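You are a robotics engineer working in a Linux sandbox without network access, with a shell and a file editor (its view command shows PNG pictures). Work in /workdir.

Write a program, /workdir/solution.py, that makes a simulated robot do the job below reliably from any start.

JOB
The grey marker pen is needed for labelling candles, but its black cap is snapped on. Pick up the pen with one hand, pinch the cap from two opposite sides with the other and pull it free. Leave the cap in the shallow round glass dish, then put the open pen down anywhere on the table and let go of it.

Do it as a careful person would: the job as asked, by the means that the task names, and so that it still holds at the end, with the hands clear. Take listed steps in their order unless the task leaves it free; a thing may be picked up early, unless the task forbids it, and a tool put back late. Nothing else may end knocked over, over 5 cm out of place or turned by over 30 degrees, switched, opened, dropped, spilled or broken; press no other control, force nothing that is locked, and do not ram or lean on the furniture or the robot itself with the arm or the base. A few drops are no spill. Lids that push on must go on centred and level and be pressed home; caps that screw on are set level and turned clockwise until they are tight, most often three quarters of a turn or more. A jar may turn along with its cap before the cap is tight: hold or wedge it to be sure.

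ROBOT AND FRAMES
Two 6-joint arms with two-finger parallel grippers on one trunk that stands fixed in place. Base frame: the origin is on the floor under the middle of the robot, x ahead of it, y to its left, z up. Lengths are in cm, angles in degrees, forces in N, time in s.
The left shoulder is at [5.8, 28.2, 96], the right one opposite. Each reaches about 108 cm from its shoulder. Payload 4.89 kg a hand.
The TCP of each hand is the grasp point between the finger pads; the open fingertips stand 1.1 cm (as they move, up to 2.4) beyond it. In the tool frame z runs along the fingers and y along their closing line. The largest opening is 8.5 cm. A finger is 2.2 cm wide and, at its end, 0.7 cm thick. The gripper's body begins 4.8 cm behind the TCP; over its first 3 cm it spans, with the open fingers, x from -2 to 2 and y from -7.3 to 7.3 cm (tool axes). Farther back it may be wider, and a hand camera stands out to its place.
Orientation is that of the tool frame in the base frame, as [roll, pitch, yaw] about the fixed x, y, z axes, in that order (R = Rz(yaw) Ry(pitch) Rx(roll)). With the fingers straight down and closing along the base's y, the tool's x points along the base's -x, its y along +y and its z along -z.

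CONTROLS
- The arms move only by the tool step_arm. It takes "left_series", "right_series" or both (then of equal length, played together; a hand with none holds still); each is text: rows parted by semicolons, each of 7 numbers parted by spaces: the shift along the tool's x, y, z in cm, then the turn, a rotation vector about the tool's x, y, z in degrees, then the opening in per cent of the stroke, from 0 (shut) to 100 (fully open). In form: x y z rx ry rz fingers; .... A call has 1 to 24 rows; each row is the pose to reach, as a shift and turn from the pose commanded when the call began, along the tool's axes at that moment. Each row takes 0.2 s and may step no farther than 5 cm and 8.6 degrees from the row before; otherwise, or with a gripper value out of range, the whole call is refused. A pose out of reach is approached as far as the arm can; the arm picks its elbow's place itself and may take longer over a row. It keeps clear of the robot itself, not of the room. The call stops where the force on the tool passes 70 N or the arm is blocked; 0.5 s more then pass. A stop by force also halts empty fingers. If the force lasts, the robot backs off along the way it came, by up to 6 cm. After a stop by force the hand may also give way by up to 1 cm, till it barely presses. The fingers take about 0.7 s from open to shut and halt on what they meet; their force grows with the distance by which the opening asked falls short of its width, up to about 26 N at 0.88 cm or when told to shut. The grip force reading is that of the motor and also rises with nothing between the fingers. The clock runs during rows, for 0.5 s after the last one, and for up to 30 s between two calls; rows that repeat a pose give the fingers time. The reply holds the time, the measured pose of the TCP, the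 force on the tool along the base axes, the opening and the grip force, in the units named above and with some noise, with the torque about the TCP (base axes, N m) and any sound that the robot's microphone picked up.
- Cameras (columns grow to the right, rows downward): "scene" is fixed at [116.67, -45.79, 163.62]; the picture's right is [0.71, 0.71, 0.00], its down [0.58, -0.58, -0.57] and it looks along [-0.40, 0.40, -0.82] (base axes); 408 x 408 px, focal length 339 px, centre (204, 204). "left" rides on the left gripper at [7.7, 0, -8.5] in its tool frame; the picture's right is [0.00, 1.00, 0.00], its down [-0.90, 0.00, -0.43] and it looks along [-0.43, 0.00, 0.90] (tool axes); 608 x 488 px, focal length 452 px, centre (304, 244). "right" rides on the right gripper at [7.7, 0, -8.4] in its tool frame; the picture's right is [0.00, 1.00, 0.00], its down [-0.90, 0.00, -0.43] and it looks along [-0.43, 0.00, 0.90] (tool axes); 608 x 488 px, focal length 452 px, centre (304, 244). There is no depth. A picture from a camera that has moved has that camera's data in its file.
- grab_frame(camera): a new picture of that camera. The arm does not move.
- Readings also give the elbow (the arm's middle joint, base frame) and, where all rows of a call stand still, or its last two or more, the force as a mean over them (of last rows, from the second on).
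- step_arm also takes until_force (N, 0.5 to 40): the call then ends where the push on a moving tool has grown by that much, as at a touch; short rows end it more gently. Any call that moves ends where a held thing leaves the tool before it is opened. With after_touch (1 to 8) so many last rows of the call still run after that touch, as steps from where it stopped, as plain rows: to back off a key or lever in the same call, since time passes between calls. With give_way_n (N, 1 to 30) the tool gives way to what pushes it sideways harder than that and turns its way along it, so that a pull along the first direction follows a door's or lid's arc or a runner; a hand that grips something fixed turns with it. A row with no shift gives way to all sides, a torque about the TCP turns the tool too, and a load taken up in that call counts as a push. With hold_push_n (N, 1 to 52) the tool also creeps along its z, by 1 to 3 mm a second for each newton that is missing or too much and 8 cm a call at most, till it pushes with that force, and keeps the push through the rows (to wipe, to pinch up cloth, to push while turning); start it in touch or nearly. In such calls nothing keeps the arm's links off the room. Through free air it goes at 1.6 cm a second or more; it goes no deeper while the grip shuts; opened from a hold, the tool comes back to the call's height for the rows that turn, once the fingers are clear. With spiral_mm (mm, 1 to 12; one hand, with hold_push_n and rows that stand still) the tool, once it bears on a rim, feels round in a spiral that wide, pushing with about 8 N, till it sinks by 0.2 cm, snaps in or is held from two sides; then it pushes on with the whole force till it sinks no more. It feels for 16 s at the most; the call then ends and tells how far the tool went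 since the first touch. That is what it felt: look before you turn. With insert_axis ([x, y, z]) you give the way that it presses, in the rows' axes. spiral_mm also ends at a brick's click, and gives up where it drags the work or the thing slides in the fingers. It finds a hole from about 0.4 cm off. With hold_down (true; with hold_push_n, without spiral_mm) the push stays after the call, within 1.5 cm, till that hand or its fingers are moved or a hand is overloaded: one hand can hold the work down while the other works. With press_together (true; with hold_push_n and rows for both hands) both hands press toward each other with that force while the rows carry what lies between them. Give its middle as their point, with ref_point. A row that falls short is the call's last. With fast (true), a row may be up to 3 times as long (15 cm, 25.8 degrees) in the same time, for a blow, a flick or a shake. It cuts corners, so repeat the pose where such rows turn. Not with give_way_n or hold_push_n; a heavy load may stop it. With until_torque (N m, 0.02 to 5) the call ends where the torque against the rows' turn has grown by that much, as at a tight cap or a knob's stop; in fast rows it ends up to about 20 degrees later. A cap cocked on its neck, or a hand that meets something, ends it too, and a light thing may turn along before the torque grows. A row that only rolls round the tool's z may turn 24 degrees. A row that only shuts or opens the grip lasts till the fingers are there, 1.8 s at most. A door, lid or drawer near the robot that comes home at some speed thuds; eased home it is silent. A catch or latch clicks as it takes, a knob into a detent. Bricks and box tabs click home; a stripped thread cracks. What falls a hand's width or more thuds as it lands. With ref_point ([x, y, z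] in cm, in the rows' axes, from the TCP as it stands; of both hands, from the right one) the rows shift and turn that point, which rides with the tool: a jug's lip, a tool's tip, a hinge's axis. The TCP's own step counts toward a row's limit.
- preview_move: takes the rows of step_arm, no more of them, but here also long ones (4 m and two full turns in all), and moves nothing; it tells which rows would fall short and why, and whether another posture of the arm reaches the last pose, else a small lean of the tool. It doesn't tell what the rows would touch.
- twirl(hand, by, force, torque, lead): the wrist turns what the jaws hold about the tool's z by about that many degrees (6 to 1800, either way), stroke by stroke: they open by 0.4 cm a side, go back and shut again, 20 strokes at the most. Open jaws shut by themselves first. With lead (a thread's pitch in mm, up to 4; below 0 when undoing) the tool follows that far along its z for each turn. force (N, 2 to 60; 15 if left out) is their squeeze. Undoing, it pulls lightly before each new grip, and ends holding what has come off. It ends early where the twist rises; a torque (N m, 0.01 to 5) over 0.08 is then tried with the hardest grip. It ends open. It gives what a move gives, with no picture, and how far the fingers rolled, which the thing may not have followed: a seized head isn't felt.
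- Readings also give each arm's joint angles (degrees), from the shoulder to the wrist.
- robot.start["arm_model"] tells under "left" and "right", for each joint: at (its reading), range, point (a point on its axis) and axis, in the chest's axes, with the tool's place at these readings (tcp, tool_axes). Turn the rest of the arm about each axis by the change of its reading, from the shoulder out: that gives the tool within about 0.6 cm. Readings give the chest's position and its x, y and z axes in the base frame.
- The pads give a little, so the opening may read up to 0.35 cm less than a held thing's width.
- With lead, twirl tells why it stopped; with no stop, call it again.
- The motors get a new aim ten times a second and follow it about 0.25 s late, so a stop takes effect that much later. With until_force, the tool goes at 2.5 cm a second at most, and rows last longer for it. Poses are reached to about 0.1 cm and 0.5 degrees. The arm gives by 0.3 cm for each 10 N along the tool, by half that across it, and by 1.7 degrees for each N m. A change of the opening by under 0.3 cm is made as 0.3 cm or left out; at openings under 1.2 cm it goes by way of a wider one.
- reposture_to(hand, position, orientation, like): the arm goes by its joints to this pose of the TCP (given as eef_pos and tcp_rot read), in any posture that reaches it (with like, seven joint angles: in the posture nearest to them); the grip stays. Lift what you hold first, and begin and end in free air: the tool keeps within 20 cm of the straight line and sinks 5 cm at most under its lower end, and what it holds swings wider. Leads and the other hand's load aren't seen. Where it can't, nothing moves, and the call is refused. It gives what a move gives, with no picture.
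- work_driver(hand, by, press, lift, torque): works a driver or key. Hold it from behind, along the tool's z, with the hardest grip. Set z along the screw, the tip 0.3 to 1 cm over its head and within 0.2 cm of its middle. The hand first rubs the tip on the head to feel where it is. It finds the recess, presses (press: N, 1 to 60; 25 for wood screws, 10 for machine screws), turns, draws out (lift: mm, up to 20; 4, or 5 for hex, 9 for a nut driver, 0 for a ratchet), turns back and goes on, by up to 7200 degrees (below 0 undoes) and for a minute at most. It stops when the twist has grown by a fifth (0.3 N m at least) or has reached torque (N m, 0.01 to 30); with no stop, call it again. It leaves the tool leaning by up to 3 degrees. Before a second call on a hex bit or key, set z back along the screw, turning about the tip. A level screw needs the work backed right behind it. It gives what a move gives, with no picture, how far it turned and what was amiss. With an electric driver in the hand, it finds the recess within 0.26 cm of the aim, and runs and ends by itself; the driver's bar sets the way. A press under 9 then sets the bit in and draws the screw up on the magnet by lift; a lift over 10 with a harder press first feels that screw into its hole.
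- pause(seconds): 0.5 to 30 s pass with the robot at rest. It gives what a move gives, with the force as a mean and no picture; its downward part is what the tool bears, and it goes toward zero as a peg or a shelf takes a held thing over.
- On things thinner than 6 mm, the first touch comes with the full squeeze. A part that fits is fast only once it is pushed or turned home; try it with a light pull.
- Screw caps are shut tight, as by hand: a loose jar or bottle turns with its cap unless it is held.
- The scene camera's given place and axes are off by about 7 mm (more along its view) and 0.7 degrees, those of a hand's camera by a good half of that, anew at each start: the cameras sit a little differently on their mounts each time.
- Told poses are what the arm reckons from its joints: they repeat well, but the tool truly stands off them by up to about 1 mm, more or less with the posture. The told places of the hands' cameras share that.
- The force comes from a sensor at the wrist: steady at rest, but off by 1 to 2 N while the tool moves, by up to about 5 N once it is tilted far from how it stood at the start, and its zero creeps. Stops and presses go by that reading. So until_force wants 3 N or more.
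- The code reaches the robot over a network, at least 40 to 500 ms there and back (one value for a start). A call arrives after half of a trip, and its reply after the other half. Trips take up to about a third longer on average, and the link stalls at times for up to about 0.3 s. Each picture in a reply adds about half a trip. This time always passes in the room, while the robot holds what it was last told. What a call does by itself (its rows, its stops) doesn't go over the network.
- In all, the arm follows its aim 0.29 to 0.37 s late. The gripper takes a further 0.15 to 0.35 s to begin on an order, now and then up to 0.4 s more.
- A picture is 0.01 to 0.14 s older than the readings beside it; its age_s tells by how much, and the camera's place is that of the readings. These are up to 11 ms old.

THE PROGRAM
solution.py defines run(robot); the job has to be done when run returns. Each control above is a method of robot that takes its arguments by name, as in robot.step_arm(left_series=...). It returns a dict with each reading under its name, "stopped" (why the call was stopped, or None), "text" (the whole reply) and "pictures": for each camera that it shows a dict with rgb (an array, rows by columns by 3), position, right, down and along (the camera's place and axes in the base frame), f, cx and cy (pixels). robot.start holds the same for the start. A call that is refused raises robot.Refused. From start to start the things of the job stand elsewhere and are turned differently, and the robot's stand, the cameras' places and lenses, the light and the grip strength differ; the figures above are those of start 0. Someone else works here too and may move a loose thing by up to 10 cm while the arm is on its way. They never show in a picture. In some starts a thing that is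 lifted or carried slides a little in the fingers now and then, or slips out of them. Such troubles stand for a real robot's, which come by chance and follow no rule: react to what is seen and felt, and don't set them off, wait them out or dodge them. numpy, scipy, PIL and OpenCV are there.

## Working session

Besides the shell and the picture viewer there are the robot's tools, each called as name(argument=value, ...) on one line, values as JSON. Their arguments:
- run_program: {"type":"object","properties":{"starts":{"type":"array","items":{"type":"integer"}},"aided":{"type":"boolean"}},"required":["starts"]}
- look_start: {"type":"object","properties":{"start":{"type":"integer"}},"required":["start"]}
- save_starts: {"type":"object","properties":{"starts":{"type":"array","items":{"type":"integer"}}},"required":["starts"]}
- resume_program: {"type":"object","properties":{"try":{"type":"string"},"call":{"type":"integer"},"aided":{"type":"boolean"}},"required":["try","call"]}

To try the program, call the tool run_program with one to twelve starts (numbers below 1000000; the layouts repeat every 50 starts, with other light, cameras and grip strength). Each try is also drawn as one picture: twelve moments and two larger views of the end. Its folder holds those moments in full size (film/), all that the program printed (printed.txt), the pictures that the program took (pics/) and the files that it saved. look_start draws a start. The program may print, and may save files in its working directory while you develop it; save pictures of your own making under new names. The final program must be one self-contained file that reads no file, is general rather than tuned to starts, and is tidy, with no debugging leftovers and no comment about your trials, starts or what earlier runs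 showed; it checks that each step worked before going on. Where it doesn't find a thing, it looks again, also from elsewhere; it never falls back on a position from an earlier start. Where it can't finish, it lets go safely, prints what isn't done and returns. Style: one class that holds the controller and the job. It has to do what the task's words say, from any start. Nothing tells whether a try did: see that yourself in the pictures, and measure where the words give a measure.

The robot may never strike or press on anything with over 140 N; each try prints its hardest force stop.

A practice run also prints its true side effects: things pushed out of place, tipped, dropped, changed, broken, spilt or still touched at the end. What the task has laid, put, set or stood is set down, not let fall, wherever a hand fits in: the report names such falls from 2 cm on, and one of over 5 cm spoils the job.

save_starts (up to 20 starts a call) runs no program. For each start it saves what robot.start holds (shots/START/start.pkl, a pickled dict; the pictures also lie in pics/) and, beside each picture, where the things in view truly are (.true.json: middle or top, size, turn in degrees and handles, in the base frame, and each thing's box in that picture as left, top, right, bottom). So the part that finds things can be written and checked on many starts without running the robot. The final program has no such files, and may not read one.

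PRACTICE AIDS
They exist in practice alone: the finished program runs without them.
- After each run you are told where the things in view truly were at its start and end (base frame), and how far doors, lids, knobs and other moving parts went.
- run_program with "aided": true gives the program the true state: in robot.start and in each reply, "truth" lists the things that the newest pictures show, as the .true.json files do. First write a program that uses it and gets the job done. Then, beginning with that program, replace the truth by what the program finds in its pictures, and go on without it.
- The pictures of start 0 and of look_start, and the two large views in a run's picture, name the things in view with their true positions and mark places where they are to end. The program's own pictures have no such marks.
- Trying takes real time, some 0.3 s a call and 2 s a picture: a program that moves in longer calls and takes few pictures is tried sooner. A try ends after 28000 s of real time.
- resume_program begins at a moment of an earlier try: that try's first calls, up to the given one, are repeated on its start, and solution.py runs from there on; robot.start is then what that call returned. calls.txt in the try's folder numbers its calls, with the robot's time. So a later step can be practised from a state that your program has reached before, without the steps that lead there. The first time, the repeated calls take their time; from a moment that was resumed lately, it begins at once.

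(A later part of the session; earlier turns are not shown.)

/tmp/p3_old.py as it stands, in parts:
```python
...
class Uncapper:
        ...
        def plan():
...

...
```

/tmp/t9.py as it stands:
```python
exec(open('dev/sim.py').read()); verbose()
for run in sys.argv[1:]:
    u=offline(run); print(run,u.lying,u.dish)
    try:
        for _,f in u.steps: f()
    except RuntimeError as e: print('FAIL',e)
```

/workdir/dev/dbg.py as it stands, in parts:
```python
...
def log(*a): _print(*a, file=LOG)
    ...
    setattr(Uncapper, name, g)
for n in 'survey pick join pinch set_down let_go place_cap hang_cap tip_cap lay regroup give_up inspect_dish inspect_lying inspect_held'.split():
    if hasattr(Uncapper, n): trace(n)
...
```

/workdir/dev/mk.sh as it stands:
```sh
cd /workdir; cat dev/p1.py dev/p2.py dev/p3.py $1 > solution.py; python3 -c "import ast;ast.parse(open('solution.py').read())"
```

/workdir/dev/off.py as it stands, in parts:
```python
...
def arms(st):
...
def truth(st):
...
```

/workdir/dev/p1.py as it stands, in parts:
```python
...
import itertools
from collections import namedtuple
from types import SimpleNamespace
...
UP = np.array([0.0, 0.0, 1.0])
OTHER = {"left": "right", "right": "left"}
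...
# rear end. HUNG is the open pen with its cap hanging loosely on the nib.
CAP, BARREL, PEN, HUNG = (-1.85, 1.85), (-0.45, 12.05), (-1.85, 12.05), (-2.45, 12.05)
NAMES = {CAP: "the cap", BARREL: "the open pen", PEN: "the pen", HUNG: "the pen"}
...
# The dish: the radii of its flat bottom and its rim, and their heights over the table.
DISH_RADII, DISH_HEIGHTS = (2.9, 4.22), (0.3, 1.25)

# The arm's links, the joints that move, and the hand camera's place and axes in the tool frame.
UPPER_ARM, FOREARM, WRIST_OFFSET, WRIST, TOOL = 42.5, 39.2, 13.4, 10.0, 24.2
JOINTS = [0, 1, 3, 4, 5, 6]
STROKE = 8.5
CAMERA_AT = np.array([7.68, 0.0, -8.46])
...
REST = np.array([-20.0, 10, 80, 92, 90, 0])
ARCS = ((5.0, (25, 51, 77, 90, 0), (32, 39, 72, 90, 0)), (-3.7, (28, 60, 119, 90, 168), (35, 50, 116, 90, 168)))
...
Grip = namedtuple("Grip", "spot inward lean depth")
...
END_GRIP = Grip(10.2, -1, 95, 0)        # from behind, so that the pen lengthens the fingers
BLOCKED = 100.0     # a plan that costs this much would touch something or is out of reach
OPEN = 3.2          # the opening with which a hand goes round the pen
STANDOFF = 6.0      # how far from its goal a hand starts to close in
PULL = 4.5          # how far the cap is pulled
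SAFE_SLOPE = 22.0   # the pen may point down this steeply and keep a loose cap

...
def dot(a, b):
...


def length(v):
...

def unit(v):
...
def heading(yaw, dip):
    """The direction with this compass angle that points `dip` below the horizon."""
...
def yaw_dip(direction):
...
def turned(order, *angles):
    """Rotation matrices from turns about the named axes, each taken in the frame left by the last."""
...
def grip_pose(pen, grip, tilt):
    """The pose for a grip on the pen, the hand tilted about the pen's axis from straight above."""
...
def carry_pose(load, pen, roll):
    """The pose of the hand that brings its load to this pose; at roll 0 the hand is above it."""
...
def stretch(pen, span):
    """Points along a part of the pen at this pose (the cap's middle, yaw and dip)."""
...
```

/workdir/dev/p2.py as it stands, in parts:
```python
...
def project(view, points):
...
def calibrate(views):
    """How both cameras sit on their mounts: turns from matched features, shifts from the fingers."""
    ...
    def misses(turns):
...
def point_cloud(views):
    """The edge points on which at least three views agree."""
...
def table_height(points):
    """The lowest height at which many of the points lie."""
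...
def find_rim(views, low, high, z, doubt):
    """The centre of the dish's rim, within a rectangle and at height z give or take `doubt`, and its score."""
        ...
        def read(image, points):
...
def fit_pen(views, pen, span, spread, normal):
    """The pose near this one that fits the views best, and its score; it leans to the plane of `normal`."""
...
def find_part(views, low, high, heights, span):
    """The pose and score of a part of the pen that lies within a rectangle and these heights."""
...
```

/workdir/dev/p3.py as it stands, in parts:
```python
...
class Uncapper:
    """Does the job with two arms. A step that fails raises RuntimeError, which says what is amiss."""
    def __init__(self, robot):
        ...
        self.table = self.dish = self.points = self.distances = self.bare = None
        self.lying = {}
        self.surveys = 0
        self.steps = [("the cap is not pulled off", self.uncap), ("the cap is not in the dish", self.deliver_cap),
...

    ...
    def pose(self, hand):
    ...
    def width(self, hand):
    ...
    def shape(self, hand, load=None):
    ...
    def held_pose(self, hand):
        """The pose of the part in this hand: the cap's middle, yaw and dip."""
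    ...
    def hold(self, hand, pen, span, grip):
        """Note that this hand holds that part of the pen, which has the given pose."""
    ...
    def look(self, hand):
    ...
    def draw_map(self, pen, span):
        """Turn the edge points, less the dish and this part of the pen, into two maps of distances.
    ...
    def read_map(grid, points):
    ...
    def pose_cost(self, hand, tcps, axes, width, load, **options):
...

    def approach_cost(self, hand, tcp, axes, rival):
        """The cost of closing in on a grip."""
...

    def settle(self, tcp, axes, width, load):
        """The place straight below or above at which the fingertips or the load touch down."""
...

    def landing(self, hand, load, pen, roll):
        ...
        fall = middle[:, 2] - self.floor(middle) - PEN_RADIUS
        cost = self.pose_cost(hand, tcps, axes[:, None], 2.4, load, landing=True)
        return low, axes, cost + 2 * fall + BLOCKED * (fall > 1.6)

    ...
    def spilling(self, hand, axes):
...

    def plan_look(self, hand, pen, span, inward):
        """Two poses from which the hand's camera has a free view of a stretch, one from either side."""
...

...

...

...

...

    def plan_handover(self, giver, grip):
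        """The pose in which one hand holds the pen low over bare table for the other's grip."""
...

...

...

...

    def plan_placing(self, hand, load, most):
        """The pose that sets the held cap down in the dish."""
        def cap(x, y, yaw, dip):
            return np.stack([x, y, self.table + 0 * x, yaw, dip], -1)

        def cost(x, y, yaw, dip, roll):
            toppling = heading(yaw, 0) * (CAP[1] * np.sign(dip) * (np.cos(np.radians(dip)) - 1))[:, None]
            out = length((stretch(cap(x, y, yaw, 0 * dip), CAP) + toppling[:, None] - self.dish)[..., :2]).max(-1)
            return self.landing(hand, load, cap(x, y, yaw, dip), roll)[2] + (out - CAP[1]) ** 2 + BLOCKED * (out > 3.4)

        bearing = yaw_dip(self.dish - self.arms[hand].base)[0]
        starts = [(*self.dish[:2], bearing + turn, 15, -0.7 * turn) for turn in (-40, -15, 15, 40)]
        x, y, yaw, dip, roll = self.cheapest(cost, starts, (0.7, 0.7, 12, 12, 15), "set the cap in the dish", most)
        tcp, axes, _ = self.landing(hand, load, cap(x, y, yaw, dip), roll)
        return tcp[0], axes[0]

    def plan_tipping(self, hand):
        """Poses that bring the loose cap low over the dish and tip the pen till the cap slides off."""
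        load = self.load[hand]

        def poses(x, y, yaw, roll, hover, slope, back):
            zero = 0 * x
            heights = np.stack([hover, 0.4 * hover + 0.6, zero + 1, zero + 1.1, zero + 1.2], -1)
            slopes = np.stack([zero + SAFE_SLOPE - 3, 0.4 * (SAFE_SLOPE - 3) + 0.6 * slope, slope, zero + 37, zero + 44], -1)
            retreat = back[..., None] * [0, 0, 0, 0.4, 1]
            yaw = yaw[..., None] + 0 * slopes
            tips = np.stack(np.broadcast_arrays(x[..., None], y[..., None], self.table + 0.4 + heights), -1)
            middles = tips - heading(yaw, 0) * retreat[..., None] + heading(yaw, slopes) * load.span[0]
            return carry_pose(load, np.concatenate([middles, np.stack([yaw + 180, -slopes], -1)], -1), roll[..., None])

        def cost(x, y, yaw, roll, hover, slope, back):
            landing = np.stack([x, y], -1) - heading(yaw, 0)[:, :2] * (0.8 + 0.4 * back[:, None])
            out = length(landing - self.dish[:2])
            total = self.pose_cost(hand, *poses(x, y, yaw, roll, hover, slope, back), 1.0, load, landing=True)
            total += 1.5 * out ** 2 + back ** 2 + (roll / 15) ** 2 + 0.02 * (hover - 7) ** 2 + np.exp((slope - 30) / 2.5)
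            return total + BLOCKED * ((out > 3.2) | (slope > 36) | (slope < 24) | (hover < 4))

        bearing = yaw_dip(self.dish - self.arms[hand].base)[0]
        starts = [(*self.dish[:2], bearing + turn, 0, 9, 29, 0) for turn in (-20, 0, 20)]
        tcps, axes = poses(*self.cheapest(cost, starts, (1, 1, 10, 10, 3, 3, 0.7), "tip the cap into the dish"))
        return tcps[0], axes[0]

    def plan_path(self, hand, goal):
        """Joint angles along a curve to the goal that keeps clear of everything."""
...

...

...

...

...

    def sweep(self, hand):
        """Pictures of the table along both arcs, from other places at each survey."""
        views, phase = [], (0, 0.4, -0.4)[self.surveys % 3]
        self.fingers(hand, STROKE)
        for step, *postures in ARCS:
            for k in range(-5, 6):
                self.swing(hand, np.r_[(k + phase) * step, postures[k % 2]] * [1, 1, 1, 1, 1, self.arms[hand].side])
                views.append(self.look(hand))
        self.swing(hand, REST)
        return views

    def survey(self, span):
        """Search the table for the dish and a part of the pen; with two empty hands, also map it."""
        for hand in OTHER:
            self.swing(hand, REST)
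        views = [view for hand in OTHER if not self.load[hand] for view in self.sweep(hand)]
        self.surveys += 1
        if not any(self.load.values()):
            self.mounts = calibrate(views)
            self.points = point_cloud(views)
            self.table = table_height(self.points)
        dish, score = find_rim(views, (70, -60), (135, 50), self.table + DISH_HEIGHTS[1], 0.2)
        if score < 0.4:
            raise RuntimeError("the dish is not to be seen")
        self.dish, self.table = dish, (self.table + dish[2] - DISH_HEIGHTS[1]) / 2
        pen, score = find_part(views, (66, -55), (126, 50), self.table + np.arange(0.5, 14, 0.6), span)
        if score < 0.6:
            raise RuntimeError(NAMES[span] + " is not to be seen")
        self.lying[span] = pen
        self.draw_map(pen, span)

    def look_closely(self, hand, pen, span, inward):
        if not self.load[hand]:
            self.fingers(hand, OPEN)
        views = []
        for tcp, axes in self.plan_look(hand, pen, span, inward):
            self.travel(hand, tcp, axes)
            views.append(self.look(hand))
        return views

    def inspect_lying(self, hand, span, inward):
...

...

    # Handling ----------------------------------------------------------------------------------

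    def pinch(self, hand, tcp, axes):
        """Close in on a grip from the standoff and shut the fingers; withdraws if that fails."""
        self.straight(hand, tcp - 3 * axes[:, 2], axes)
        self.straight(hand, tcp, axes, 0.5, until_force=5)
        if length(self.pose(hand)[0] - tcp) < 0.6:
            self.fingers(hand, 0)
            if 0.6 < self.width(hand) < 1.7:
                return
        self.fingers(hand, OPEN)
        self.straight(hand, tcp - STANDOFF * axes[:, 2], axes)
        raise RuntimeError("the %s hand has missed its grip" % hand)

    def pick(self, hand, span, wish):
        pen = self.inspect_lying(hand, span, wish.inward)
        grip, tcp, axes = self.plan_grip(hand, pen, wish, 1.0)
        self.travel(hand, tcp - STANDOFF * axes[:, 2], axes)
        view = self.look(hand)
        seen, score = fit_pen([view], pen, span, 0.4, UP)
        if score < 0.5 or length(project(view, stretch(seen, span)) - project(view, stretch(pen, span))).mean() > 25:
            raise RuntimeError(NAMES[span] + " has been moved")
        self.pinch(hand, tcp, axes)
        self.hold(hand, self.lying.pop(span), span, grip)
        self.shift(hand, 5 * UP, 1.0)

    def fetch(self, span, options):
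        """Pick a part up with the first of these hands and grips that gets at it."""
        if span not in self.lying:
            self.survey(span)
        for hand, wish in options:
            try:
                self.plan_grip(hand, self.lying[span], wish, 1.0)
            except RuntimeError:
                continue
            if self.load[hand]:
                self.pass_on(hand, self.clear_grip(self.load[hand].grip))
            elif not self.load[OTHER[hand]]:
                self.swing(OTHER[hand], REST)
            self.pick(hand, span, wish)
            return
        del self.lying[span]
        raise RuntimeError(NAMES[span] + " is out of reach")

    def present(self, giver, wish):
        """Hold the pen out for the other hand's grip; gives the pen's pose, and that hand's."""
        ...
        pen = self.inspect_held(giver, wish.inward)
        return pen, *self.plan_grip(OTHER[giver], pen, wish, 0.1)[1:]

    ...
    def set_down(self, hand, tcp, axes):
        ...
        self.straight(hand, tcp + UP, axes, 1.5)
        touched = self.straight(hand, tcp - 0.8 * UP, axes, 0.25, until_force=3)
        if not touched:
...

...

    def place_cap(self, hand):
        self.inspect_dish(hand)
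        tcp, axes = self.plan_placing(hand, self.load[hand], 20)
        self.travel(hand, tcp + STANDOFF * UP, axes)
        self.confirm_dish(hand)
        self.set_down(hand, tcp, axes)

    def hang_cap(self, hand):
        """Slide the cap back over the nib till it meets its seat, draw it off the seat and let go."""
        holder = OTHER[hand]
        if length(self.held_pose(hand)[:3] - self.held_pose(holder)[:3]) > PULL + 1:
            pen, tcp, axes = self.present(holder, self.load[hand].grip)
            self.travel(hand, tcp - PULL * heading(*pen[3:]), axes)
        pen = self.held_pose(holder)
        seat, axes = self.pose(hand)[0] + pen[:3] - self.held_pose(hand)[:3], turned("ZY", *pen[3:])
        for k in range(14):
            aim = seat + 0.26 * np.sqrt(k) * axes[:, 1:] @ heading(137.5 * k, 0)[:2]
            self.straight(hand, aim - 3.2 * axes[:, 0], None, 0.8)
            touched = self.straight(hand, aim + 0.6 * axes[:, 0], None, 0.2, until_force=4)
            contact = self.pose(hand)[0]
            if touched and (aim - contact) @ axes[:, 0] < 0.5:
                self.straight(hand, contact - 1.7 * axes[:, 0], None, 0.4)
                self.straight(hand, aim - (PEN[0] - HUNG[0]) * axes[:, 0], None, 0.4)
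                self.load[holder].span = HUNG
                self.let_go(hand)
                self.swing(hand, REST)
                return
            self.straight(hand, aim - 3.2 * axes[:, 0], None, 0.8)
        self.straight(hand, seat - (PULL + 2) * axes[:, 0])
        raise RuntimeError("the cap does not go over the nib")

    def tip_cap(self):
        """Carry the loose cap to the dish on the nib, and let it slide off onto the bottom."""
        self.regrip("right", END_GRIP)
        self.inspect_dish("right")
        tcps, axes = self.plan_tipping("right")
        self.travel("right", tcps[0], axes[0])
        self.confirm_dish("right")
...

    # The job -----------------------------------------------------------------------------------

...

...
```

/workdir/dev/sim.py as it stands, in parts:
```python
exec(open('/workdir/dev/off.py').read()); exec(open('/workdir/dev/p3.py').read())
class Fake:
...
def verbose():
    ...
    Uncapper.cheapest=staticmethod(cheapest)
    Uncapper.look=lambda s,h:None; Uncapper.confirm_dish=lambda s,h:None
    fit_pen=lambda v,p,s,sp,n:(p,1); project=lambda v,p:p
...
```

View /tmp/o.png

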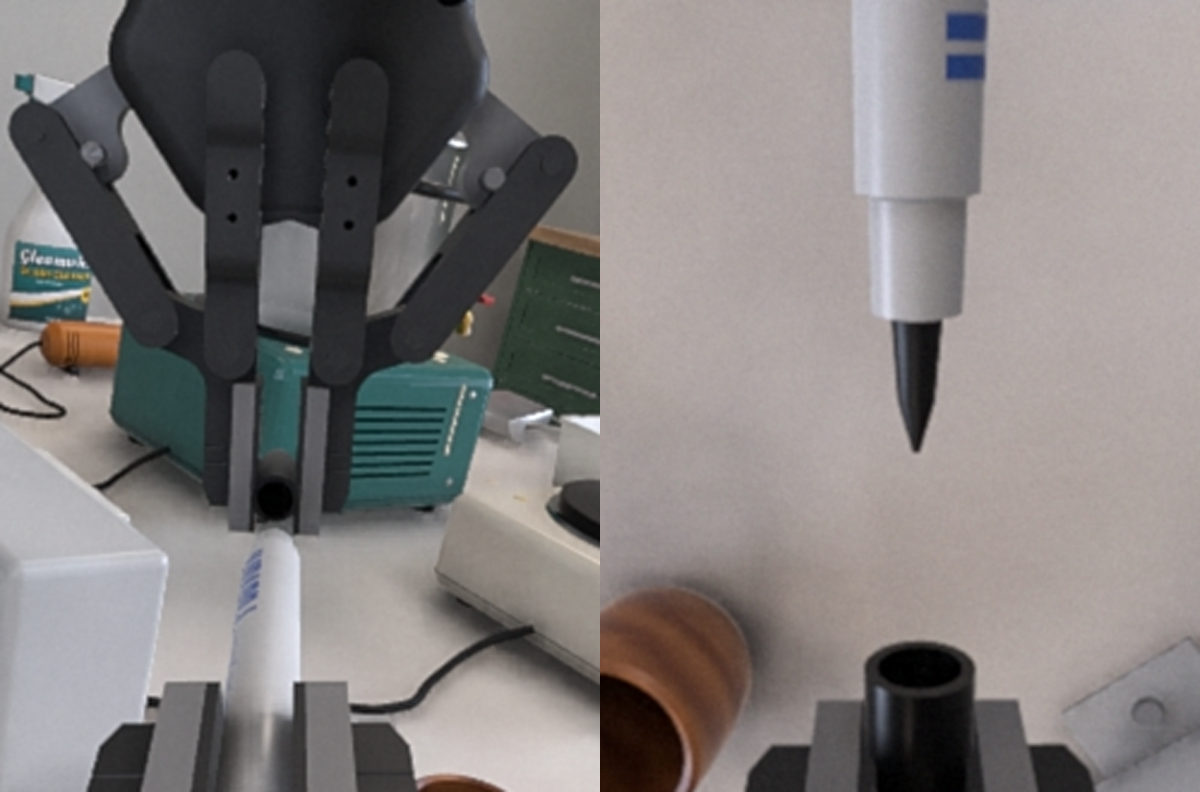

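```bash
cd /workdir && cp dev/p3.py dev/p3_019.py && python3 - <<'E'
s=open('dev/p1.py').read()
s=s.replace("(-1.85, 12.05), (-2.45, 12.05)","(-1.85, 12.05), (-2.1, 12.05)")
s=s.replace("OPEN = 3.2          # the opening with which a hand goes round the pen\n","OPEN = 3.2          # the opening with which a hand goes round a held pen\nSNUG = 2.4          # the same for a lying one\n")
s=s.replace("SAFE_SLOPE = 22.0 ","SAFE_SLOPE = 21.0 ")
s=s.replace("from collections import namedtuple","from collections import Counter, namedtuple")
open('dev/p1.py','w').write(s)
s=open('dev/p3.py').read()
def sub(a,b,new):
    global s
    i=s.index(a); j=s.index(b,i); s=s[:i]+new+s[j:]
s=s.replace("        self.lying = {}\n","        self.lying, self.misses = {}, Counter()\n")
sub("    def approach_cost","    def settle",'''    def approach_cost(self, hand, tcp, axes, width, rival):
        """The cost of closing in on a grip."""
        tcps = tcp[:, None] - axes[:, None, :, 2] * np.array([[0], [2], [STANDOFF]])
        return self.pose_cost(hand, tcps, axes[:, None], width, None, rival=rival, landing=True)

''')
s=s.replace("axes[:, None], 2.4, load, landing=True)","axes[:, None], SNUG, load, landing=True)")
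sub("    def plan_look","    def plan_handover",'''    def plan_look(self, hand, pen, span, inward, distance):
        """Two poses from which the hand's camera has a free view of a stretch, one from either side."""
        others, radii, _ = self.shape(OTHER[hand])
        points, sides = stretch(pen, span)[::2], np.array([1, -1])
        offsets = others - points[:, None]
        aim = span[inward < 0] + inward * min(distance / 3, (span[1] - span[0]) / 2)

        def poses(tilt, fan, lean, back, yaw):
            turn = np.stack([0 * yaw] * 3 + [yaw, 0 * yaw], -1)
            grip = Grip(aim, inward, lean[:, None], -back[:, None])
            return grip_pose((pen + turn)[:, None], grip, tilt[:, None] - fan[:, None] * sides)

        def cost(tilt, fan, lean, back, yaw):
            tcps, axes = poses(tilt, fan, lean, back, yaw)
            sights = (tcps + axes @ CAMERA_AT)[:, :, None] - points
            ahead = np.clip(np.einsum("nvpk,pbk->nvpb", unit(sights), offsets), 0, None)
            hidden = (dot(offsets, offsets) - ahead ** 2 < (radii + 0.3) ** 2).any(-1)
            lines = points[:, None] + sights[..., None, :] * np.linspace(0.15, 0.7, 8)[:, None]
            hidden |= self.read_map(self.distances, lines).min(-1) < 0.3
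            awkward = (tilt / 40) ** 2 + ((fan - 30 + distance / 3) / 7) ** 2 + (yaw / 12) ** 2
            awkward += np.hypot(1, (lean - 35) / 8) + np.hypot(1, (back - distance) / 2)
            total = self.pose_cost(hand, tcps, axes, OPEN, self.load[hand]) + self.spilling(hand, axes).max(-1)
            return total + 10 * hidden.mean((1, 2)) + awkward

        starts = [(0, 25, 35, distance, 0), (0, 20, 75, 25, 0)]
        tcps, axes = poses(*self.cheapest(cost, starts, (30, 5, 12, 4, 8), "look closely"))
        return zip(tcps[0], axes[0])

    def plan_grip(self, hand, pen, wish, width, freedom):
        """A grip, its pose and its cost; `freedom` scales how far it may depart from the wished one."""
        rival = self.shape(OTHER[hand])

        def choice(tilt, spot, lean, depth):
            grip = Grip(wish.spot + spot, wish.inward, wish.lean + lean, wish.depth + depth)
            tcp, axes = grip_pose(pen, grip, tilt)
            lowest = np.maximum(self.settle(tcp, axes, 1.0, None), self.settle(tcp, axes, width, None))
            return grip, np.maximum(lowest + 0.1 * UP, tcp * [1, 1, 1] - 0) * UP + tcp * (1 - UP), axes

        def cost(tilt, spot, lean, depth):
            grip, tcp, axes = choice(tilt, spot, lean, depth)
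            loss = dot(grip_pose(pen, grip, tilt)[0] - tcp, axes[..., 2])
            overlap = (grip.depth - loss) * np.abs(np.cos(np.radians(grip.lean))) + np.abs(np.sin(np.radians(grip.lean)))
            departure = (spot / 0.35) ** 2 + (lean / 15) ** 2 + ((depth - loss) / 0.25) ** 2
            total = self.approach_cost(hand, tcp, axes, width, rival) + (tilt / 40) ** 2 + departure / freedom ** 2
            return total + BLOCKED * (overlap < 0)

        spread = (25, freedom / 3, 15 * freedom, freedom / 4)
        best = self.cheapest(cost, [(0, 0, 0, 0)], spread, "take hold", np.inf)
        return *choice(*best[:, 0]), cost(*best)[0]

''')
open('dev/p3.py','w').write(s)
E
```

```text
(no output)
```

```bash
cd /workdir && python3 - <<'E'
s=open('dev/p3.py').read()
def sub(a,b,new):
    global s
    i=s.index(a); j=s.index(b,i); s=s[:i]+new+s[j:]
sub("    def plan_grip","    def plan_handover",'''    def plan_grip(self, hand, pen, wish, width, freedom):
        """A grip, its pose and its cost; `freedom` scales how far it may depart from the wished one."""
        rival = self.shape(OTHER[hand])

        def choice(tilt, spot, lean, depth):
            grip = Grip(wish.spot + spot, wish.inward, wish.lean + lean, wish.depth + depth)
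            tcp, axes = grip_pose(pen, grip, tilt)
            lowest = np.maximum(self.settle(tcp, axes, 1.0, None), self.settle(tcp, axes, width, None))
            lift = np.maximum(lowest[..., 2] + 0.1 - tcp[..., 2], 0)
            return grip, tcp + lift[..., None] * UP, axes, lift

        def cost(tilt, spot, lean, depth):
            grip, tcp, axes, lift = choice(tilt, spot, lean, depth)
            overlap = grip.depth * np.cos(np.radians(grip.lean)) + np.abs(np.sin(np.radians(grip.lean))) - lift
            departure = (spot / 0.35) ** 2 + (lean / 15) ** 2 + ((depth - lift) / 0.25) ** 2
            total = self.approach_cost(hand, tcp, axes, width, rival) + (tilt / 40) ** 2 + departure / freedom ** 2
            return total + BLOCKED * (overlap < 0)

        spread = (25, freedom / 3, 15 * freedom, freedom / 4)
        best = self.cheapest(cost, [(0, 0, 0, 0)], spread, "take hold")
        return *choice(*best[:, 0])[:3], cost(*best)[0]

''')
sub("    def plan_placing","    def plan_path",'''    def plan_placing(self, hand, load, most):
        """The poses above the dish and in it with which the held cap is set down."""
        def cap(x, y, yaw, dip):
            return np.stack([x, y, self.table + 0 * x, yaw, dip], -1)

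        def cost(x, y, yaw, dip, roll):
            toppling = heading(yaw, 0) * (CAP[1] * np.sign(dip) * (np.cos(np.radians(dip)) - 1))[:, None]
            out = length((stretch(cap(x, y, yaw, 0 * dip), CAP) + toppling[:, None] - self.dish)[..., :2]).max(-1)
            return self.landing(hand, load, cap(x, y, yaw, dip), roll)[2] + (out - CAP[1]) ** 2 + BLOCKED * (out > 3.4)

        bearing = yaw_dip(self.dish - self.arms[hand].base)[0]
        starts = [(*self.dish[:2], bearing + turn, 15, -0.7 * turn) for turn in (-40, -15, 15, 40)]
        x, y, yaw, dip, roll = self.cheapest(cost, starts, (0.7, 0.7, 12, 12, 15), "set the cap in the dish", most)
        tcp, axes, _ = self.landing(hand, load, cap(x, y, yaw, dip), roll)
        return [(tcp[0] + STANDOFF * UP, axes[0]), (tcp[0], axes[0])]

    def plan_tipping(self, hand):
        """Poses that bring the loose cap low over the dish and tip the pen till the cap slides off."""
        load = self.load[hand]

        def poses(x, y, yaw, roll, low, slope, back):
            zero = 0 * x
            heights = np.stack([low + 5, low, zero + 1, zero + 1.1, zero + 1.2], -1)
            slopes = np.stack([zero + SAFE_SLOPE - 2, zero + SAFE_SLOPE + 3, slope, zero + 37, zero + 44], -1)
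            yaw = yaw[..., None] + 0 * slopes
            tips = np.stack(np.broadcast_arrays(x[..., None], y[..., None], self.table + 0.4 + heights), -1)
            tips -= heading(yaw, 0) * (back[..., None] * [0, 0, 0, 0.4, 1])[..., None]
            pens = np.concatenate([tips + heading(yaw, slopes) * load.span[0], np.stack([yaw + 180, -slopes], -1)], -1)
            return carry_pose(load, pens, roll[..., None])

        def cost(x, y, yaw, roll, low, slope, back):
            landing = np.stack([x, y], -1) - heading(yaw, 0)[:, :2] * (0.8 + 0.4 * back[:, None])
            out = length(landing - self.dish[:2])
            total = self.pose_cost(hand, *poses(x, y, yaw, roll, low, slope, back), 1.0, load, landing=True)
            total += 1.5 * out ** 2 + back ** 2 + (roll / 15) ** 2 + low / 2 + np.exp((slope - 30) / 2.5)
            return total + BLOCKED * ((out > 3.2) | (slope > 36) | (slope < SAFE_SLOPE + 4) | (low < 1.2))

        bearing = yaw_dip(self.dish - self.arms[hand].base)[0]
        starts = [(*self.dish[:2], bearing + turn, 0, 4, 29, 0) for turn in (-20, 0, 20)]
        tcps, axes = poses(*self.cheapest(cost, starts, (1, 1, 10, 10, 2, 3, 0.7), "tip the cap into the dish"))
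        return list(zip(tcps[0], axes[0]))

''')
sub("    def sweep","    # Handling",'''    def sweep(self, hand):
        """Pictures of the table along both arcs, from other places at each survey."""
        views, phase = [], (0, 0.4, -0.4)[self.surveys % 3]
        if not self.load[hand]:
            self.fingers(hand, STROKE)
        for step, *postures in ARCS:
            for k in range(-5, 6):
                self.swing(hand, np.r_[(k + phase) * step, postures[k % 2]] * [1, 1, 1, 1, 1, self.arms[hand].side])
                views.append(self.look(hand))
        self.swing(hand, REST)
        return views

    def survey(self, span=None):
        """Search the table for the dish and a part of the pen; with two empty hands, also map it."""
        hands = [hand for hand in OTHER if hand != self.holder(HUNG)]
        for hand in hands:
            self.swing(hand, REST)
        views = [view for hand in hands for view in self.sweep(hand)]
        self.surveys += 1
        if not any(self.load.values()):
            self.mounts = calibrate(views)
            self.points = point_cloud(views)
            self.table = table_height(self.points)
        if self.dish_shift(views, (70, -60), (135, 50), 0.2) is None:
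            raise RuntimeError("the dish is not to be seen")
        self.table = (self.table + self.dish[2] - DISH_HEIGHTS[1]) / 2
        if span:
            pen, score = find_part(views, (66, -55), (126, 50), self.table + HEIGHTS, span)
            if score < 0.6:
                raise RuntimeError(NAMES[span] + " is not to be seen")
            self.lying[span] = pen
            self.draw_map(pen, span)

    def dish_shift(self, views, low, high, doubt=0):
        """Find the dish within a rectangle; gives how far that is from its last place, or None.

        At its last place a faint match is enough.
        """
        z = self.table + DISH_HEIGHTS[1] if doubt else self.dish[2]
        dish, score = find_rim(views, low, high, z, doubt)
        shift = np.inf if dish is None or self.dish is None else length(dish - self.dish)
        if score < (0.15 if shift < 1 else 0.38):
            return None
        self.dish = dish
        return shift

    def look_at(self, hand, pen, span, inward, distance):
        if not self.load[hand]:
            self.fingers(hand, OPEN)
        views = []
        for tcp, axes in self.plan_look(hand, pen, span, inward, distance):
            self.travel(hand, tcp, axes)
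            views.append(self.look(hand))
        return views

    def inspect_lying(self, hand, span, inward):
        """Measure a lying part from near by; if it is not there, search for it from farther off."""
        for _ in range(3):
            expected = self.lying.pop(span)
            views = self.look_at(hand, expected, span, inward, NEAR)
            pen, score = fit_pen(views, expected, span, 0.7, UP)
            if score > 0.68 and length(stretch(pen, span) - stretch(expected, span)).max() < 3:
                self.lying[span] = pen
                return pen
            views += self.look_at(hand, expected, span, inward, FAR)
            pen, score = find_part(views, expected[:2] - 22, expected[:2] + 22, self.table + HEIGHTS, span)
            if score < 0.6:
                break
            self.lying[span] = pen
        raise RuntimeError(NAMES[span] + " is not where it was")

    def inspect_held(self, giver, inward):
        """Measure how the pen sits in one hand, with the other hand's camera."""
        load, expected = self.load[giver], self.held_pose(giver)
        views = self.look_at(OTHER[giver], expected, load.span, inward, NEAR)
        for spread in (0.6, 2.0):
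            pen, score = fit_pen(views, expected, load.span, spread, self.pose(giver)[1][:, 1])
            if score > 0.65:
                self.hold(giver, pen, load.span, load.grip)
                return pen
        raise RuntimeError("the pen is not to be seen in the %s hand" % giver)

    def inspect_dish(self, hand):
        """Measure the dish's place, following it if it has been moved; gives the last views."""
        for distance in (NEAR, FAR, FAR):
            bearing = yaw_dip(self.dish - self.arms[hand].base)[0]
            views = self.look_at(hand, np.r_[self.dish, bearing, 0], (-4, 4), 1, distance)
            shift = self.dish_shift(views, self.dish[:2] - 17, self.dish[:2] + 17)
            if shift is not None and shift < 3:
                return views
        self.survey()
        raise RuntimeError("the dish has been moved")

    def hover(self, hand, plan):
        """Go to the first of some poses planned for the dish, and see that it is still there."""
        for _ in range(3):
            poses = plan()
            self.travel(hand, *poses[0])
            shift = self.dish_shift([self.look(hand)], self.dish[:2] - 13, self.dish[:2] + 13)
            if shift is None:
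                self.inspect_dish(hand)
            elif shift < 0.6:
                return poses[1:]
        raise RuntimeError("the dish does not stay where it was seen")

''')
sub("    def pinch","    def present",'''    def pinch(self, hand, tcp, axes):
        """Close in on a grip from the standoff and shut the fingers; withdraws if that fails."""
        opening = self.opening[hand]
        self.straight(hand, tcp - 3 * axes[:, 2], axes)
        self.straight(hand, tcp, axes, 0.5, until_force=5)
        if length(self.pose(hand)[0] - tcp) < 0.6:
            self.fingers(hand, 0)
            if 0.6 < self.width(hand) < 1.7:
                return
        self.fingers(hand, opening)
        self.straight(hand, tcp - STANDOFF * axes[:, 2], axes)
        raise RuntimeError("the %s hand has missed its grip" % hand)

    def pick(self, hand, span, wish):
        pen = self.inspect_lying(hand, span, wish.inward)
        grip, tcp, axes, _ = self.plan_grip(hand, pen, wish, SNUG, 1.0)
        self.travel(hand, tcp - STANDOFF * axes[:, 2], axes)
        self.fingers(hand, SNUG)
        view = self.look(hand)
        seen, score = fit_pen([view], pen, span, 0.4, UP)
        if score < 0.5 or length(project(view, stretch(seen, span)) - project(view, stretch(pen, span))).mean() > 20:
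            raise RuntimeError(NAMES[span] + " has been moved")
        self.misses[hand, wish] += 1
        self.pinch(hand, tcp, axes)
        self.misses.clear()
        self.hold(hand, self.lying.pop(span), span, grip)
        self.shift(hand, 5 * UP, 1.0)

    def fetch(self, span, options):
        """Pick a part up with the best of these hands and grips; the earlier ones are preferred."""
        if span not in self.lying:
            self.survey(span)
        costs = {}
        for rank, (hand, wish) in enumerate(options):
            with contextlib.suppress(RuntimeError):
                cost = self.plan_grip(hand, self.lying[span], wish, SNUG, 1.0)[3]
                costs[hand, wish] = cost + 8 * np.sqrt(rank) + 6 * self.misses[hand, wish]
        if not costs:
            del self.lying[span]
            raise RuntimeError(NAMES[span] + " is out of reach")
        hand, wish = min(costs, key=costs.get)
        if self.load[hand]:
            self.pass_on(hand, self.clear_grip(self.load[hand].grip))
        elif not self.load[OTHER[hand]]:
            self.swing(OTHER[hand], REST)
        self.pick(hand, span, wish)

''')
s=s.replace("return pen, *self.plan_grip(OTHER[giver], pen, wish, 0.1)[1:]","return pen, *self.plan_grip(OTHER[giver], pen, wish, OPEN, 0.1)[1:3]")
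s=s.replace("touched = self.straight(hand, tcp - 0.8 * UP, axes, 0.25, until_force=3)","touched = self.straight(hand, tcp - 2.5 * UP, axes, 0.25, until_force=3)")
sub("    def place_cap","    # The job",'''    def place_cap(self, hand):
        self.set_down(hand, *self.hover(hand, lambda: self.plan_placing(hand, self.load[hand], 20))[0])

    def hang_cap(self, hand):
        """Slide the cap back over the nib, feeling for its seat, and leave it there unsnapped."""
        holder = OTHER[hand]
        if length(self.held_pose(hand)[:3] - self.held_pose(holder)[:3]) > PULL + 1:
            pen, tcp, axes = self.present(holder, self.load[hand].grip)
            self.travel(hand, tcp - PULL * heading(*pen[3:]), axes)
        axes = turned("ZY", *self.held_pose(holder)[3:])
        for k in range(20):
            seat = self.pose(hand)[0] + self.held_pose(holder)[:3] - self.held_pose(hand)[:3]
            seat += 0.13 * np.sqrt(k) * axes[:, 1:] @ heading(137.5 * k, 0)[:2]
            self.straight(hand, seat - 3.2 * axes[:, 0], None, 0.8)
            touched = self.straight(hand, seat + 1.2 * axes[:, 0], None, 0.2, until_force=4)
            contact = self.pose(hand)[0]
            if touched and (seat - contact) @ axes[:, 0] < 0.45:
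                self.straight(hand, contact - 0.9 * axes[:, 0], None, 0.3)
                self.straight(hand, contact - 0.15 * axes[:, 0], None, 0.2)
                self.load[holder].span = HUNG
                self.let_go(hand)
                self.swing(hand, REST)
                return
            self.straight(hand, seat - 3.2 * axes[:, 0], None, 0.8)
        self.straight(hand, seat - (PULL + 2) * axes[:, 0])
        raise RuntimeError("the cap does not go over the nib")

    def tip_cap(self):
        """Carry the loose cap to the dish on the nib, and let it slide off onto the bottom."""
        self.regrip("right", END_GRIP)
        for tcp, axes in self.hover("right", lambda: self.plan_tipping("right")):
            self.straight("right", tcp, axes, 0.8)
        self.load["right"].span = BARREL
        self.shift("right", 3 * heading(*self.held_pose("right")[3:]), 0.6)
        self.shift("right", STANDOFF * UP)

''')
open('dev/p3.py','w').write(s)
s=open('dev/p1.py').read()
s=s.replace("PULL = 4.5 ","NEAR, FAR = 11, 24  # how far the fingertips stay from a thing for a close look and for a wide one\nPULL = 4.5 ")
s=s.replace("\n# The arm's links","HEIGHTS = np.arange(0.5, 14, 0.6)   # how high over the table a part of the pen may lie\n\n# The arm's links").replace("(0.3, 1.25)\n\nHEIGHTS","(0.3, 1.25)\nHEIGHTS")
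open('dev/p1.py','w').write(s)
s=open('dev/sim.py').read()
s=s.replace("; Uncapper.confirm_dish=lambda s,h:None","")
open('dev/sim.py','w').write(s)
E
sed -n 18,58p dev/p1.py; python3 /tmp/t9.py 013_start0 012_start1 013_start13 2>&1 | cut -c1-150 | grep -v "take hold"
```

```text
OTHER = {"left": "right", "right": "left"}

# The pen and its parts, as stretches of its axis. That runs from the middle of the seated cap to the
# rear end. HUNG is the open pen with its cap hanging loosely on the nib.
CAP, BARREL, PEN, HUNG = (-1.85, 1.85), (-0.45, 12.05), (-1.85, 12.05), (-2.1, 12.05)
NAMES = {CAP: "the cap", BARREL: "the open pen", PEN: "the pen", HUNG: "the pen"}
PEN_RADIUS = 0.55
# The dish: the radii of its flat bottom and its rim, and their heights over the table.
DISH_RADII, DISH_HEIGHTS = (2.9, 4.22), (0.3, 1.25)
HEIGHTS = np.arange(0.5, 14, 0.6)   # how high over the table a part of the pen may lie

# The arm's links, the joints that move, and the hand camera's place and axes in the tool frame.
UPPER_ARM, FOREARM, WRIST_OFFSET, WRIST, TOOL = 42.5, 39.2, 13.4, 10.0, 24.2
JOINTS = [0, 1, 3, 4, 5, 6]
STROKE = 8.5
CAMERA_AT = np.array([7.68, 0.0, -8.46])
CAMERA_AXES = Rotation.from_euler("zy", [90, -25.49], degrees=True).as_matrix()

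# Postures with the hand high over the table: at rest, and two arcs along which the base joint
# sweeps the camera by the given step while the arm alternates between two postures.
REST = np.array([-20.0, 10, 80, 92, 90, 0])
ARCS = ((5.0, (25, 51, 77, 90, 0), (32, 39, 72, 90, 0)), (-3.7, (28, 60, 119, 90, 168), (35, 50, 116, 90, 168)))

# The mapped part of the room, and the size of the map's cells.
MAP_LOW, MAP_HIGH, CELL = np.array([55.0, -75, 70]), np.array([140.0, 65, 112]), 0.5

# A grip: its spot on the pen's axis, the way along the axis that the hand leans toward and has its
# camera on, that lean from the upright, and how far the fingertips pass the axis.
Grip = namedtuple("Grip", "spot inward lean depth")
TIP_GRIP = Grip(-0.45, 1, 0, 0.9)
FRONT_GRIP = Grip(3.4, 1, 30, 0.7)
MIDDLE_GRIP = Grip(6.6, 1, 0, 0.7)
REAR_GRIP = Grip(10.6, -1, 0, 0.9)
CAP_GRIP = Grip(-0.25, 1, 50, 0.2)      # slanted, so that the hand reaches far forward with the cap
END_GRIP = Grip(10.2, -1, 95, 0)        # from behind, so that the pen lengthens the fingers

BLOCKED = 100.0     # a plan that costs this much would touch something or is out of reach
OPEN = 3.2          # the opening with which a hand goes round a held pen
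SNUG = 2.4          # the same for a lying one
STANDOFF = 6.0      # how far from its goal a hand starts to close in
NEAR, FAR = 11, 24  # how far the fingertips stay from a thing for a close look and for a wide one
013_start0 {(-1.85, 12.05): array([ 97.,  13.,  85., -90.,   0.])} [117.   -17.2   77.25]
   set the cap in the dish [112.5  -21.25 -52.05  39.87  75.97] cost 134.43 1.2s
   look closely [-30.06  24.68  34.48  11.33  -5.98] cost 3.91 0.6s
   pass the pen [  86.74   27.9    83.   -105.93   -1.9    66.34  -11.42] cost 6.38 2.3s
   look closely [20.5  24.26 31.47 10.87  3.17] cost 5.05 0.7s
   pass the pen [  91.7    27.95   94.61 -140.93   -5.39   14.8    -9.37] cost 7.30 2.4s
   look closely [-17.89  25.04  41.4   11.15   3.09] cost 4.86 0.7s
   set the cap in the dish [ 91.01  11.95 -41.37  -6.05 -17.86] cost 1648.30 1.3s
FAIL the cap does not go over the nib
012_start1 {(-1.85, 12.05): array([102.,   8.,  85., -90.,   0.])} [117.8   -1.2   77.25]
   set the cap in the dish [106.72  -3.08  67.91  43.7  -69.79] cost 423.29 1.3s
   look closely [-37.07  24.57  34.18  11.34  -6.2 ] cost 4.28 0.7s
   pass the pen [ 88.55  29.24  84.38 -70.86  -2.21  67.31 -10.4 ] cost 6.56 2.4s
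   look closely [22.27 24.42 42.15 10.86 -1.1 ] cost 4.53 0.7s
   pass the pen [  95.21   24.78   93.42 -124.32   -6.91   18.19   -8.1 ] cost 7.25 2.4s
   look closely [-17.19  24.81  42.04  11.11  -1.02] cost 4.73 0.7s
   set the cap in the dish [105.1   16.43 -98.44 -37.94  23.44] cost 552.32 1.3s
FAIL the cap does not go over the nib
013_start13 {(-1.85, 12.05): array([ 92.,   8.,  85., -90.,   0.])} [105.   -24.9   77.25]
   set the cap in the dish [104.16 -26.45 -37.84  32.48  13.82] cost 9.18 1.3s
   look closely [-48.22  23.56  25.35  10.92  -7.97] cost 5.66 0.6s
   pass the pen [ 78.14  22.1   79.59 -17.2   -0.33 -30.85   2.62] cost 5.54 2.3s
   look closely [27.71 27.12 43.8  11.16 -1.97] cost 5.26 0.7s
   set the cap in the dish [104.16 -26.45 -37.73  32.43  13.79] cost 8.74 1.5s
   set the cap in the dish [104.16 -26.45 -37.73  32.43  13.79] cost 8.74 1.4s
   look closely [ 4.82 23.13 20.42 13.16  1.7 ] cost 6.20 0.7s
   lay the open pen down [ 80.35  26.4  -86.98  -0.  ] cost 1.59 1.0s
   look closely [-20.93  24.69  32.47  11.12  -2.38] cost 3.01 0.6s
```

```bash
cd /workdir && sed -i 's/seat - 3.2 \* axes/seat - 2.7 * axes/g; s/seat + 1.2 \* axes\[:, 0\]/seat + axes[:, 0]/' dev/p3.py && python3 /tmp/t9.py 013_start0 012_start1 012_start8 2>&1 | cut -c1-150 | grep "tip\|FAIL\|start"; sed -i "s/'survey pick join pinch set_down let_go place_cap hang_cap tip_cap lay regroup give_up inspect_dish inspect_lying inspect_held'/'survey pick join pinch set_down place_cap hang_cap tip_cap lay regroup give_up inspect_dish'/" dev/dbg.py; sh dev/mk.sh dev/dbg.py; cat > dev/lg.sh <<'E'
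# compact log: sh dev/lg.sh RUN...
for r in "$@"; do echo "== $r"; grep -v "take hold\|pass the pen\|^  w \|truth.*marker pen\|find_part.*pen al.*dip\|  table " /workdir/runs/$r/log.txt | sed 's/stopped in row \([0-9]*\) ([a-z ]*): the force on the tool changed[a-z ]*/touch/; s/  */ /g' | cut -c1-${W:-150} | head -${N:-70}; done
E
```

```text
013_start0 {(-1.85, 12.05): array([ 97.,  13.,  85., -90.,   0.])} [117.   -17.2   77.25]
   tip the cap into the dish [117.35 -17.14  15.67   4.     4.58  29.74   0.27] cost 6.67 1.7s
012_start1 {(-1.85, 12.05): array([102.,   8.,  85., -90.,   0.])} [117.8   -1.2   77.25]
   tip the cap into the dish [117.97  -1.08  10.14  10.53   5.04  33.5    1.46] cost 19.03 1.7s
012_start8 {(-1.85, 12.05): array([102.,   3.,  85., -90.,   0.])} [122.1  -25.    77.25]
   tip the cap into the dish [122.46 -24.98  22.64   0.35   3.91  28.76   0.18] cost 5.85 1.7s
```

run_program(starts=[1,6,0], aided=true)

```text
start 1: the program ran to its end; ended at 157 s after 108 calls; force stops 0; side effects: none; picture: runs/025_start1/film.png
truly, at the start (base frame, cm): marker pen middle [102.0, 2.2, 85.0], turned 0.0 degrees; glass dish middle [117.8, -1.2, 76.7], turned 0.0 degrees; round scale power key middle [86.2, -36.2, 77.8], slid to -0.0 (shut 0.0, open 0.1); round scale tare key middle [86.4, -27.7, 77.8], slid to -0.0 (shut 0.0, open 0.1); bar spoon middle [97.1, -48.9, 88.8], turned -116.0 degrees; round scale middle [92.7, -32.1, 76.9], turned -92.0 degrees; tall steel jug middle [95.7, -13.6, 82.1], turned -29.0 degrees; shallow plastic cup middle [86.8, -57.1, 77.1], turned -90.0 degrees; small steel jug middle [96.1, -54.2, 81.1], turned 67.0 degrees
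truly, at the end (base frame, cm): marker pen middle [102.0, 2.2, 85.0], turned 0.0 degrees; glass dish middle [117.8, -1.2, 76.7], turned 0.0 degrees; marker cap middle [101.9, 8.0, 85.0], turned 0.0 degrees; candle middle [102.0, 3.0, 80.3], turned -90.0 degrees; tall steel jug middle [95.7, -13.6, 82.1], turned -29.0 degrees; wick holder middle [110.6, -14.7, 86.5], turned -78.0 degrees; wick middle [110.5, -14.5, 84.5], turned -90.0 degrees; grey candle jar middle [110.5, -14.5, 81.1], turned -90.0 degrees; small clear jar middle [113.2, 16.2, 80.3], turned -90.0 degrees; round scale tare key middle [86.4, -27.7, 77.8], slid to -0.0 (shut 0.0, open 0.1); card stand middle [107.0, -29.8, 77.7], turned -34.0 degrees; round scale middle [92.7, -32.1, 76.9], turned -92.0 degrees; laminated recipe card middle [128.6, -11.5, 83.8], turned -90.0 degrees; card stand middle [128.5, -11.7, 77.7], turned -90.0 degrees; wooden pot middle [111.1, 28.4, 79.0], turned -90.0 degrees; round scale power key middle [86.2, -36.2, 77.8], slid to -0.0 (shut 0.0, open 0.1)
truly, parts that move: round scale power key slides from 0 (shut) to 1 (open) mm: -0 at the start, -0 to -0 on the way, -0 at the end; round scale tare key slides from 0 (shut) to 1 (open) mm: -0 at the start, -0 to -0 on the way, -0 at the end; thermometer trigger slides from 0 (shut) to 5 (open) mm: -0 at the start, -0 to -0 on the way, -0 at the end
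(hand, tcp, axes)
    ~~~~~~~~~~^^^^^^^^^^^^^^^^^
  File "solution.py", line 1341, in g
    log('[%d t=%.0f] %s' % (s.robot.n, s.robot.t, name), *[NAMES.get(x, x) if not isinstance(x, Grip) else x.spot for x in a if isinstance(x, (str, int, tuple))]); save(s)
                                                                                                                                                                    ~~~~^^^
  File "solution.py", line 1333, in save
    STATES[s.robot.n] = pickle.dumps(d); pickle.dump(STATES, open('states.pkl', 'wb'))
                        ~~~~~~~~~~~~^^^
_pickle.PicklingError: Can't pickle <class '<run_path>.Grip'>: import of module '<run_path>' failed

end calls 108 t 156 cpu 60

start 6: the program ran to its end; ended at 156 s after 108 calls; force stops 0; side effects: none; picture: runs/025_start6/film.png
truly, at the start (base frame, cm): marker pen middle [102.0, 2.2, 85.0], turned 0.0 degrees; glass dish middle [120.5, -2.2, 76.7], turned 165.0 degrees; round scale tare key middle [86.4, -27.7, 77.8], slid to -0.0 (shut 0.0, open 0.1); round scale power key middle [86.2, -36.2, 77.8], slid to -0.0 (shut 0.0, open 0.1)
truly, at the end (base frame, cm): marker pen middle [102.0, 2.2, 85.0], turned 0.0 degrees; glass dish middle [120.5, -2.2, 76.7], turned 165.0 degrees; marker cap middle [101.9, 8.0, 85.0], turned 0.0 degrees; candle middle [102.0, 3.0, 80.3], turned -90.0 degrees; tall steel jug middle [95.7, -13.6, 82.1], turned -29.0 degrees; wick holder middle [110.6, -14.7, 86.5], turned -78.0 degrees; wick middle [110.5, -14.5, 84.5], turned -90.0 degrees; grey candle jar middle [110.5, -14.5, 81.1], turned -90.0 degrees; small clear jar middle [113.2, 16.2, 80.3], turned -90.0 degrees; white candle jar middle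 [121.4, 13.5, 81.1], turned -90.0 degrees; card stand middle [107.0, -29.8, 77.7], turned -34.0 degrees; round scale middle [92.7, -32.1, 76.9], turned -92.0 degrees; laminated recipe card middle [128.6, -11.5, 83.8], turned -90.0 degrees; card stand middle [128.5, -11.7, 77.7], turned -90.0 degrees; wooden pot middle [111.1, 28.4, 79.0], turned -90.0 degrees; infrared thermometer middle [112.4, -41.7, 77.9], turned -90.0 degrees
truly, parts that move: round scale tare key slides from 0 (shut) to 1 (open) mm: -0 at the start, -0 to -0 on the way, -0 at the end; round scale power key slides from 0 (shut) to 1 (open) mm: -0 at the start, -0 to -0 on the way, -0 at the end; thermometer trigger slides from 0 (shut) to 5 (open) mm: -0 at the start, -0 to -0 on the way, -0 at the end
(hand, tcp, axes)
    ~~~~~~~~~~^^^^^^^^^^^^^^^^^
  File "solution.py", line 1341, in g
    log('[%d t=%.0f] %s' % (s.robot.n, s.robot.t, name), *[NAMES.get(x, x) if not isinstance(x, Grip) else x.spot for x in a if isinstance(x, (str, int, tuple))]); save(s)
                                                                                                                                                                    ~~~~^^^
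  File "solution.py", line 1333, in save
    STATES[s.robot.n] = pickle.dumps(d); pickle.dump(STATES, open('states.pkl', 'wb'))
                        ~~~~~~~~~~~~^^^
_pickle.PicklingError: Can't pickle <class '<run_path>.Grip'>: import of module '<run_path>' failed

end calls 108 t 156 cpu 60

start 0: the program ran to its end; ended at 182 s after 108 calls; force stops 0; side effects: none; picture: runs/025_start0/film.png
truly, at the start (base frame, cm): marker pen middle [97.0, 7.2, 85.0], turned 0.0 degrees; glass dish middle [117.0, -17.2, 76.7], turned -83.0 degrees; round scale tare key middle [81.4, -22.7, 77.8], slid to -0.0 (shut 0.0, open 0.1); round scale power key middle [81.2, -31.2, 77.8], slid to -0.0 (shut 0.0, open 0.1)
truly, at the end (base frame, cm): marker pen middle [97.0, 7.2, 85.0], turned 0.0 degrees; glass dish middle [117.0, -17.2, 76.7], turned -83.0 degrees; marker cap middle [96.9, 13.0, 85.0], turned 0.0 degrees; candle middle [97.0, 8.0, 80.3], turned -90.0 degrees; tall steel jug middle [90.7, -8.6, 82.1], turned -29.0 degrees; wick holder middle [105.6, -9.7, 86.5], turned -78.0 degrees; wick middle [105.5, -9.5, 84.5], turned -90.0 degrees; grey candle jar middle [105.5, -9.5, 81.1], turned -90.0 degrees; small clear jar middle [108.2, 21.2, 80.3], turned -90.0 degrees; white candle jar middle [116.4, 18.5, 81.1], turned -90.0 degrees; card stand middle [102.0, -24.8, 77.7], turned -34.0 degrees; laminated recipe card middle [123.6, -6.5, 83.8], turned -90.0 degrees; round scale middle [87.7, -27.1, 76.9], turned -92.0 degrees; card stand middle [123.5, -6.7, 77.7], turned -90.0 degrees; wooden pot middle [106.1, 33.4, 79.0], turned -90.0 degrees; thermometer trigger middle [107.5, -31.7, 77.9], slid to -0.0 (shut 0.0, open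 0.5)
truly, parts that move: round scale tare key slides from 0 (shut) to 1 (open) mm: -0 at the start, -0 to -0 on the way, -0 at the end; round scale power key slides from 0 (shut) to 1 (open) mm: -0 at the start, -0 to -0 on the way, -0 at the end; thermometer trigger slides from 0 (shut) to 5 (open) mm: -0 at the start, -0 to -0 on the way, -0 at the end
(hand, tcp, axes)
    ~~~~~~~~~~^^^^^^^^^^^^^^^^^
  File "solution.py", line 1341, in g
    log('[%d t=%.0f] %s' % (s.robot.n, s.robot.t, name), *[NAMES.get(x, x) if not isinstance(x, Grip) else x.spot for x in a if isinstance(x, (str, int, tuple))]); save(s)
                                                                                                                                                                    ~~~~^^^
  File "solution.py", line 1333, in save
    STATES[s.robot.n] = pickle.dumps(d); pickle.dump(STATES, open('states.pkl', 'wb'))
                        ~~~~~~~~~~~~^^^
_pickle.PicklingError: Can't pickle <class '<run_path>.Grip'>: import of module '<run_path>' failed

end calls 108 t 181 cpu 61
```

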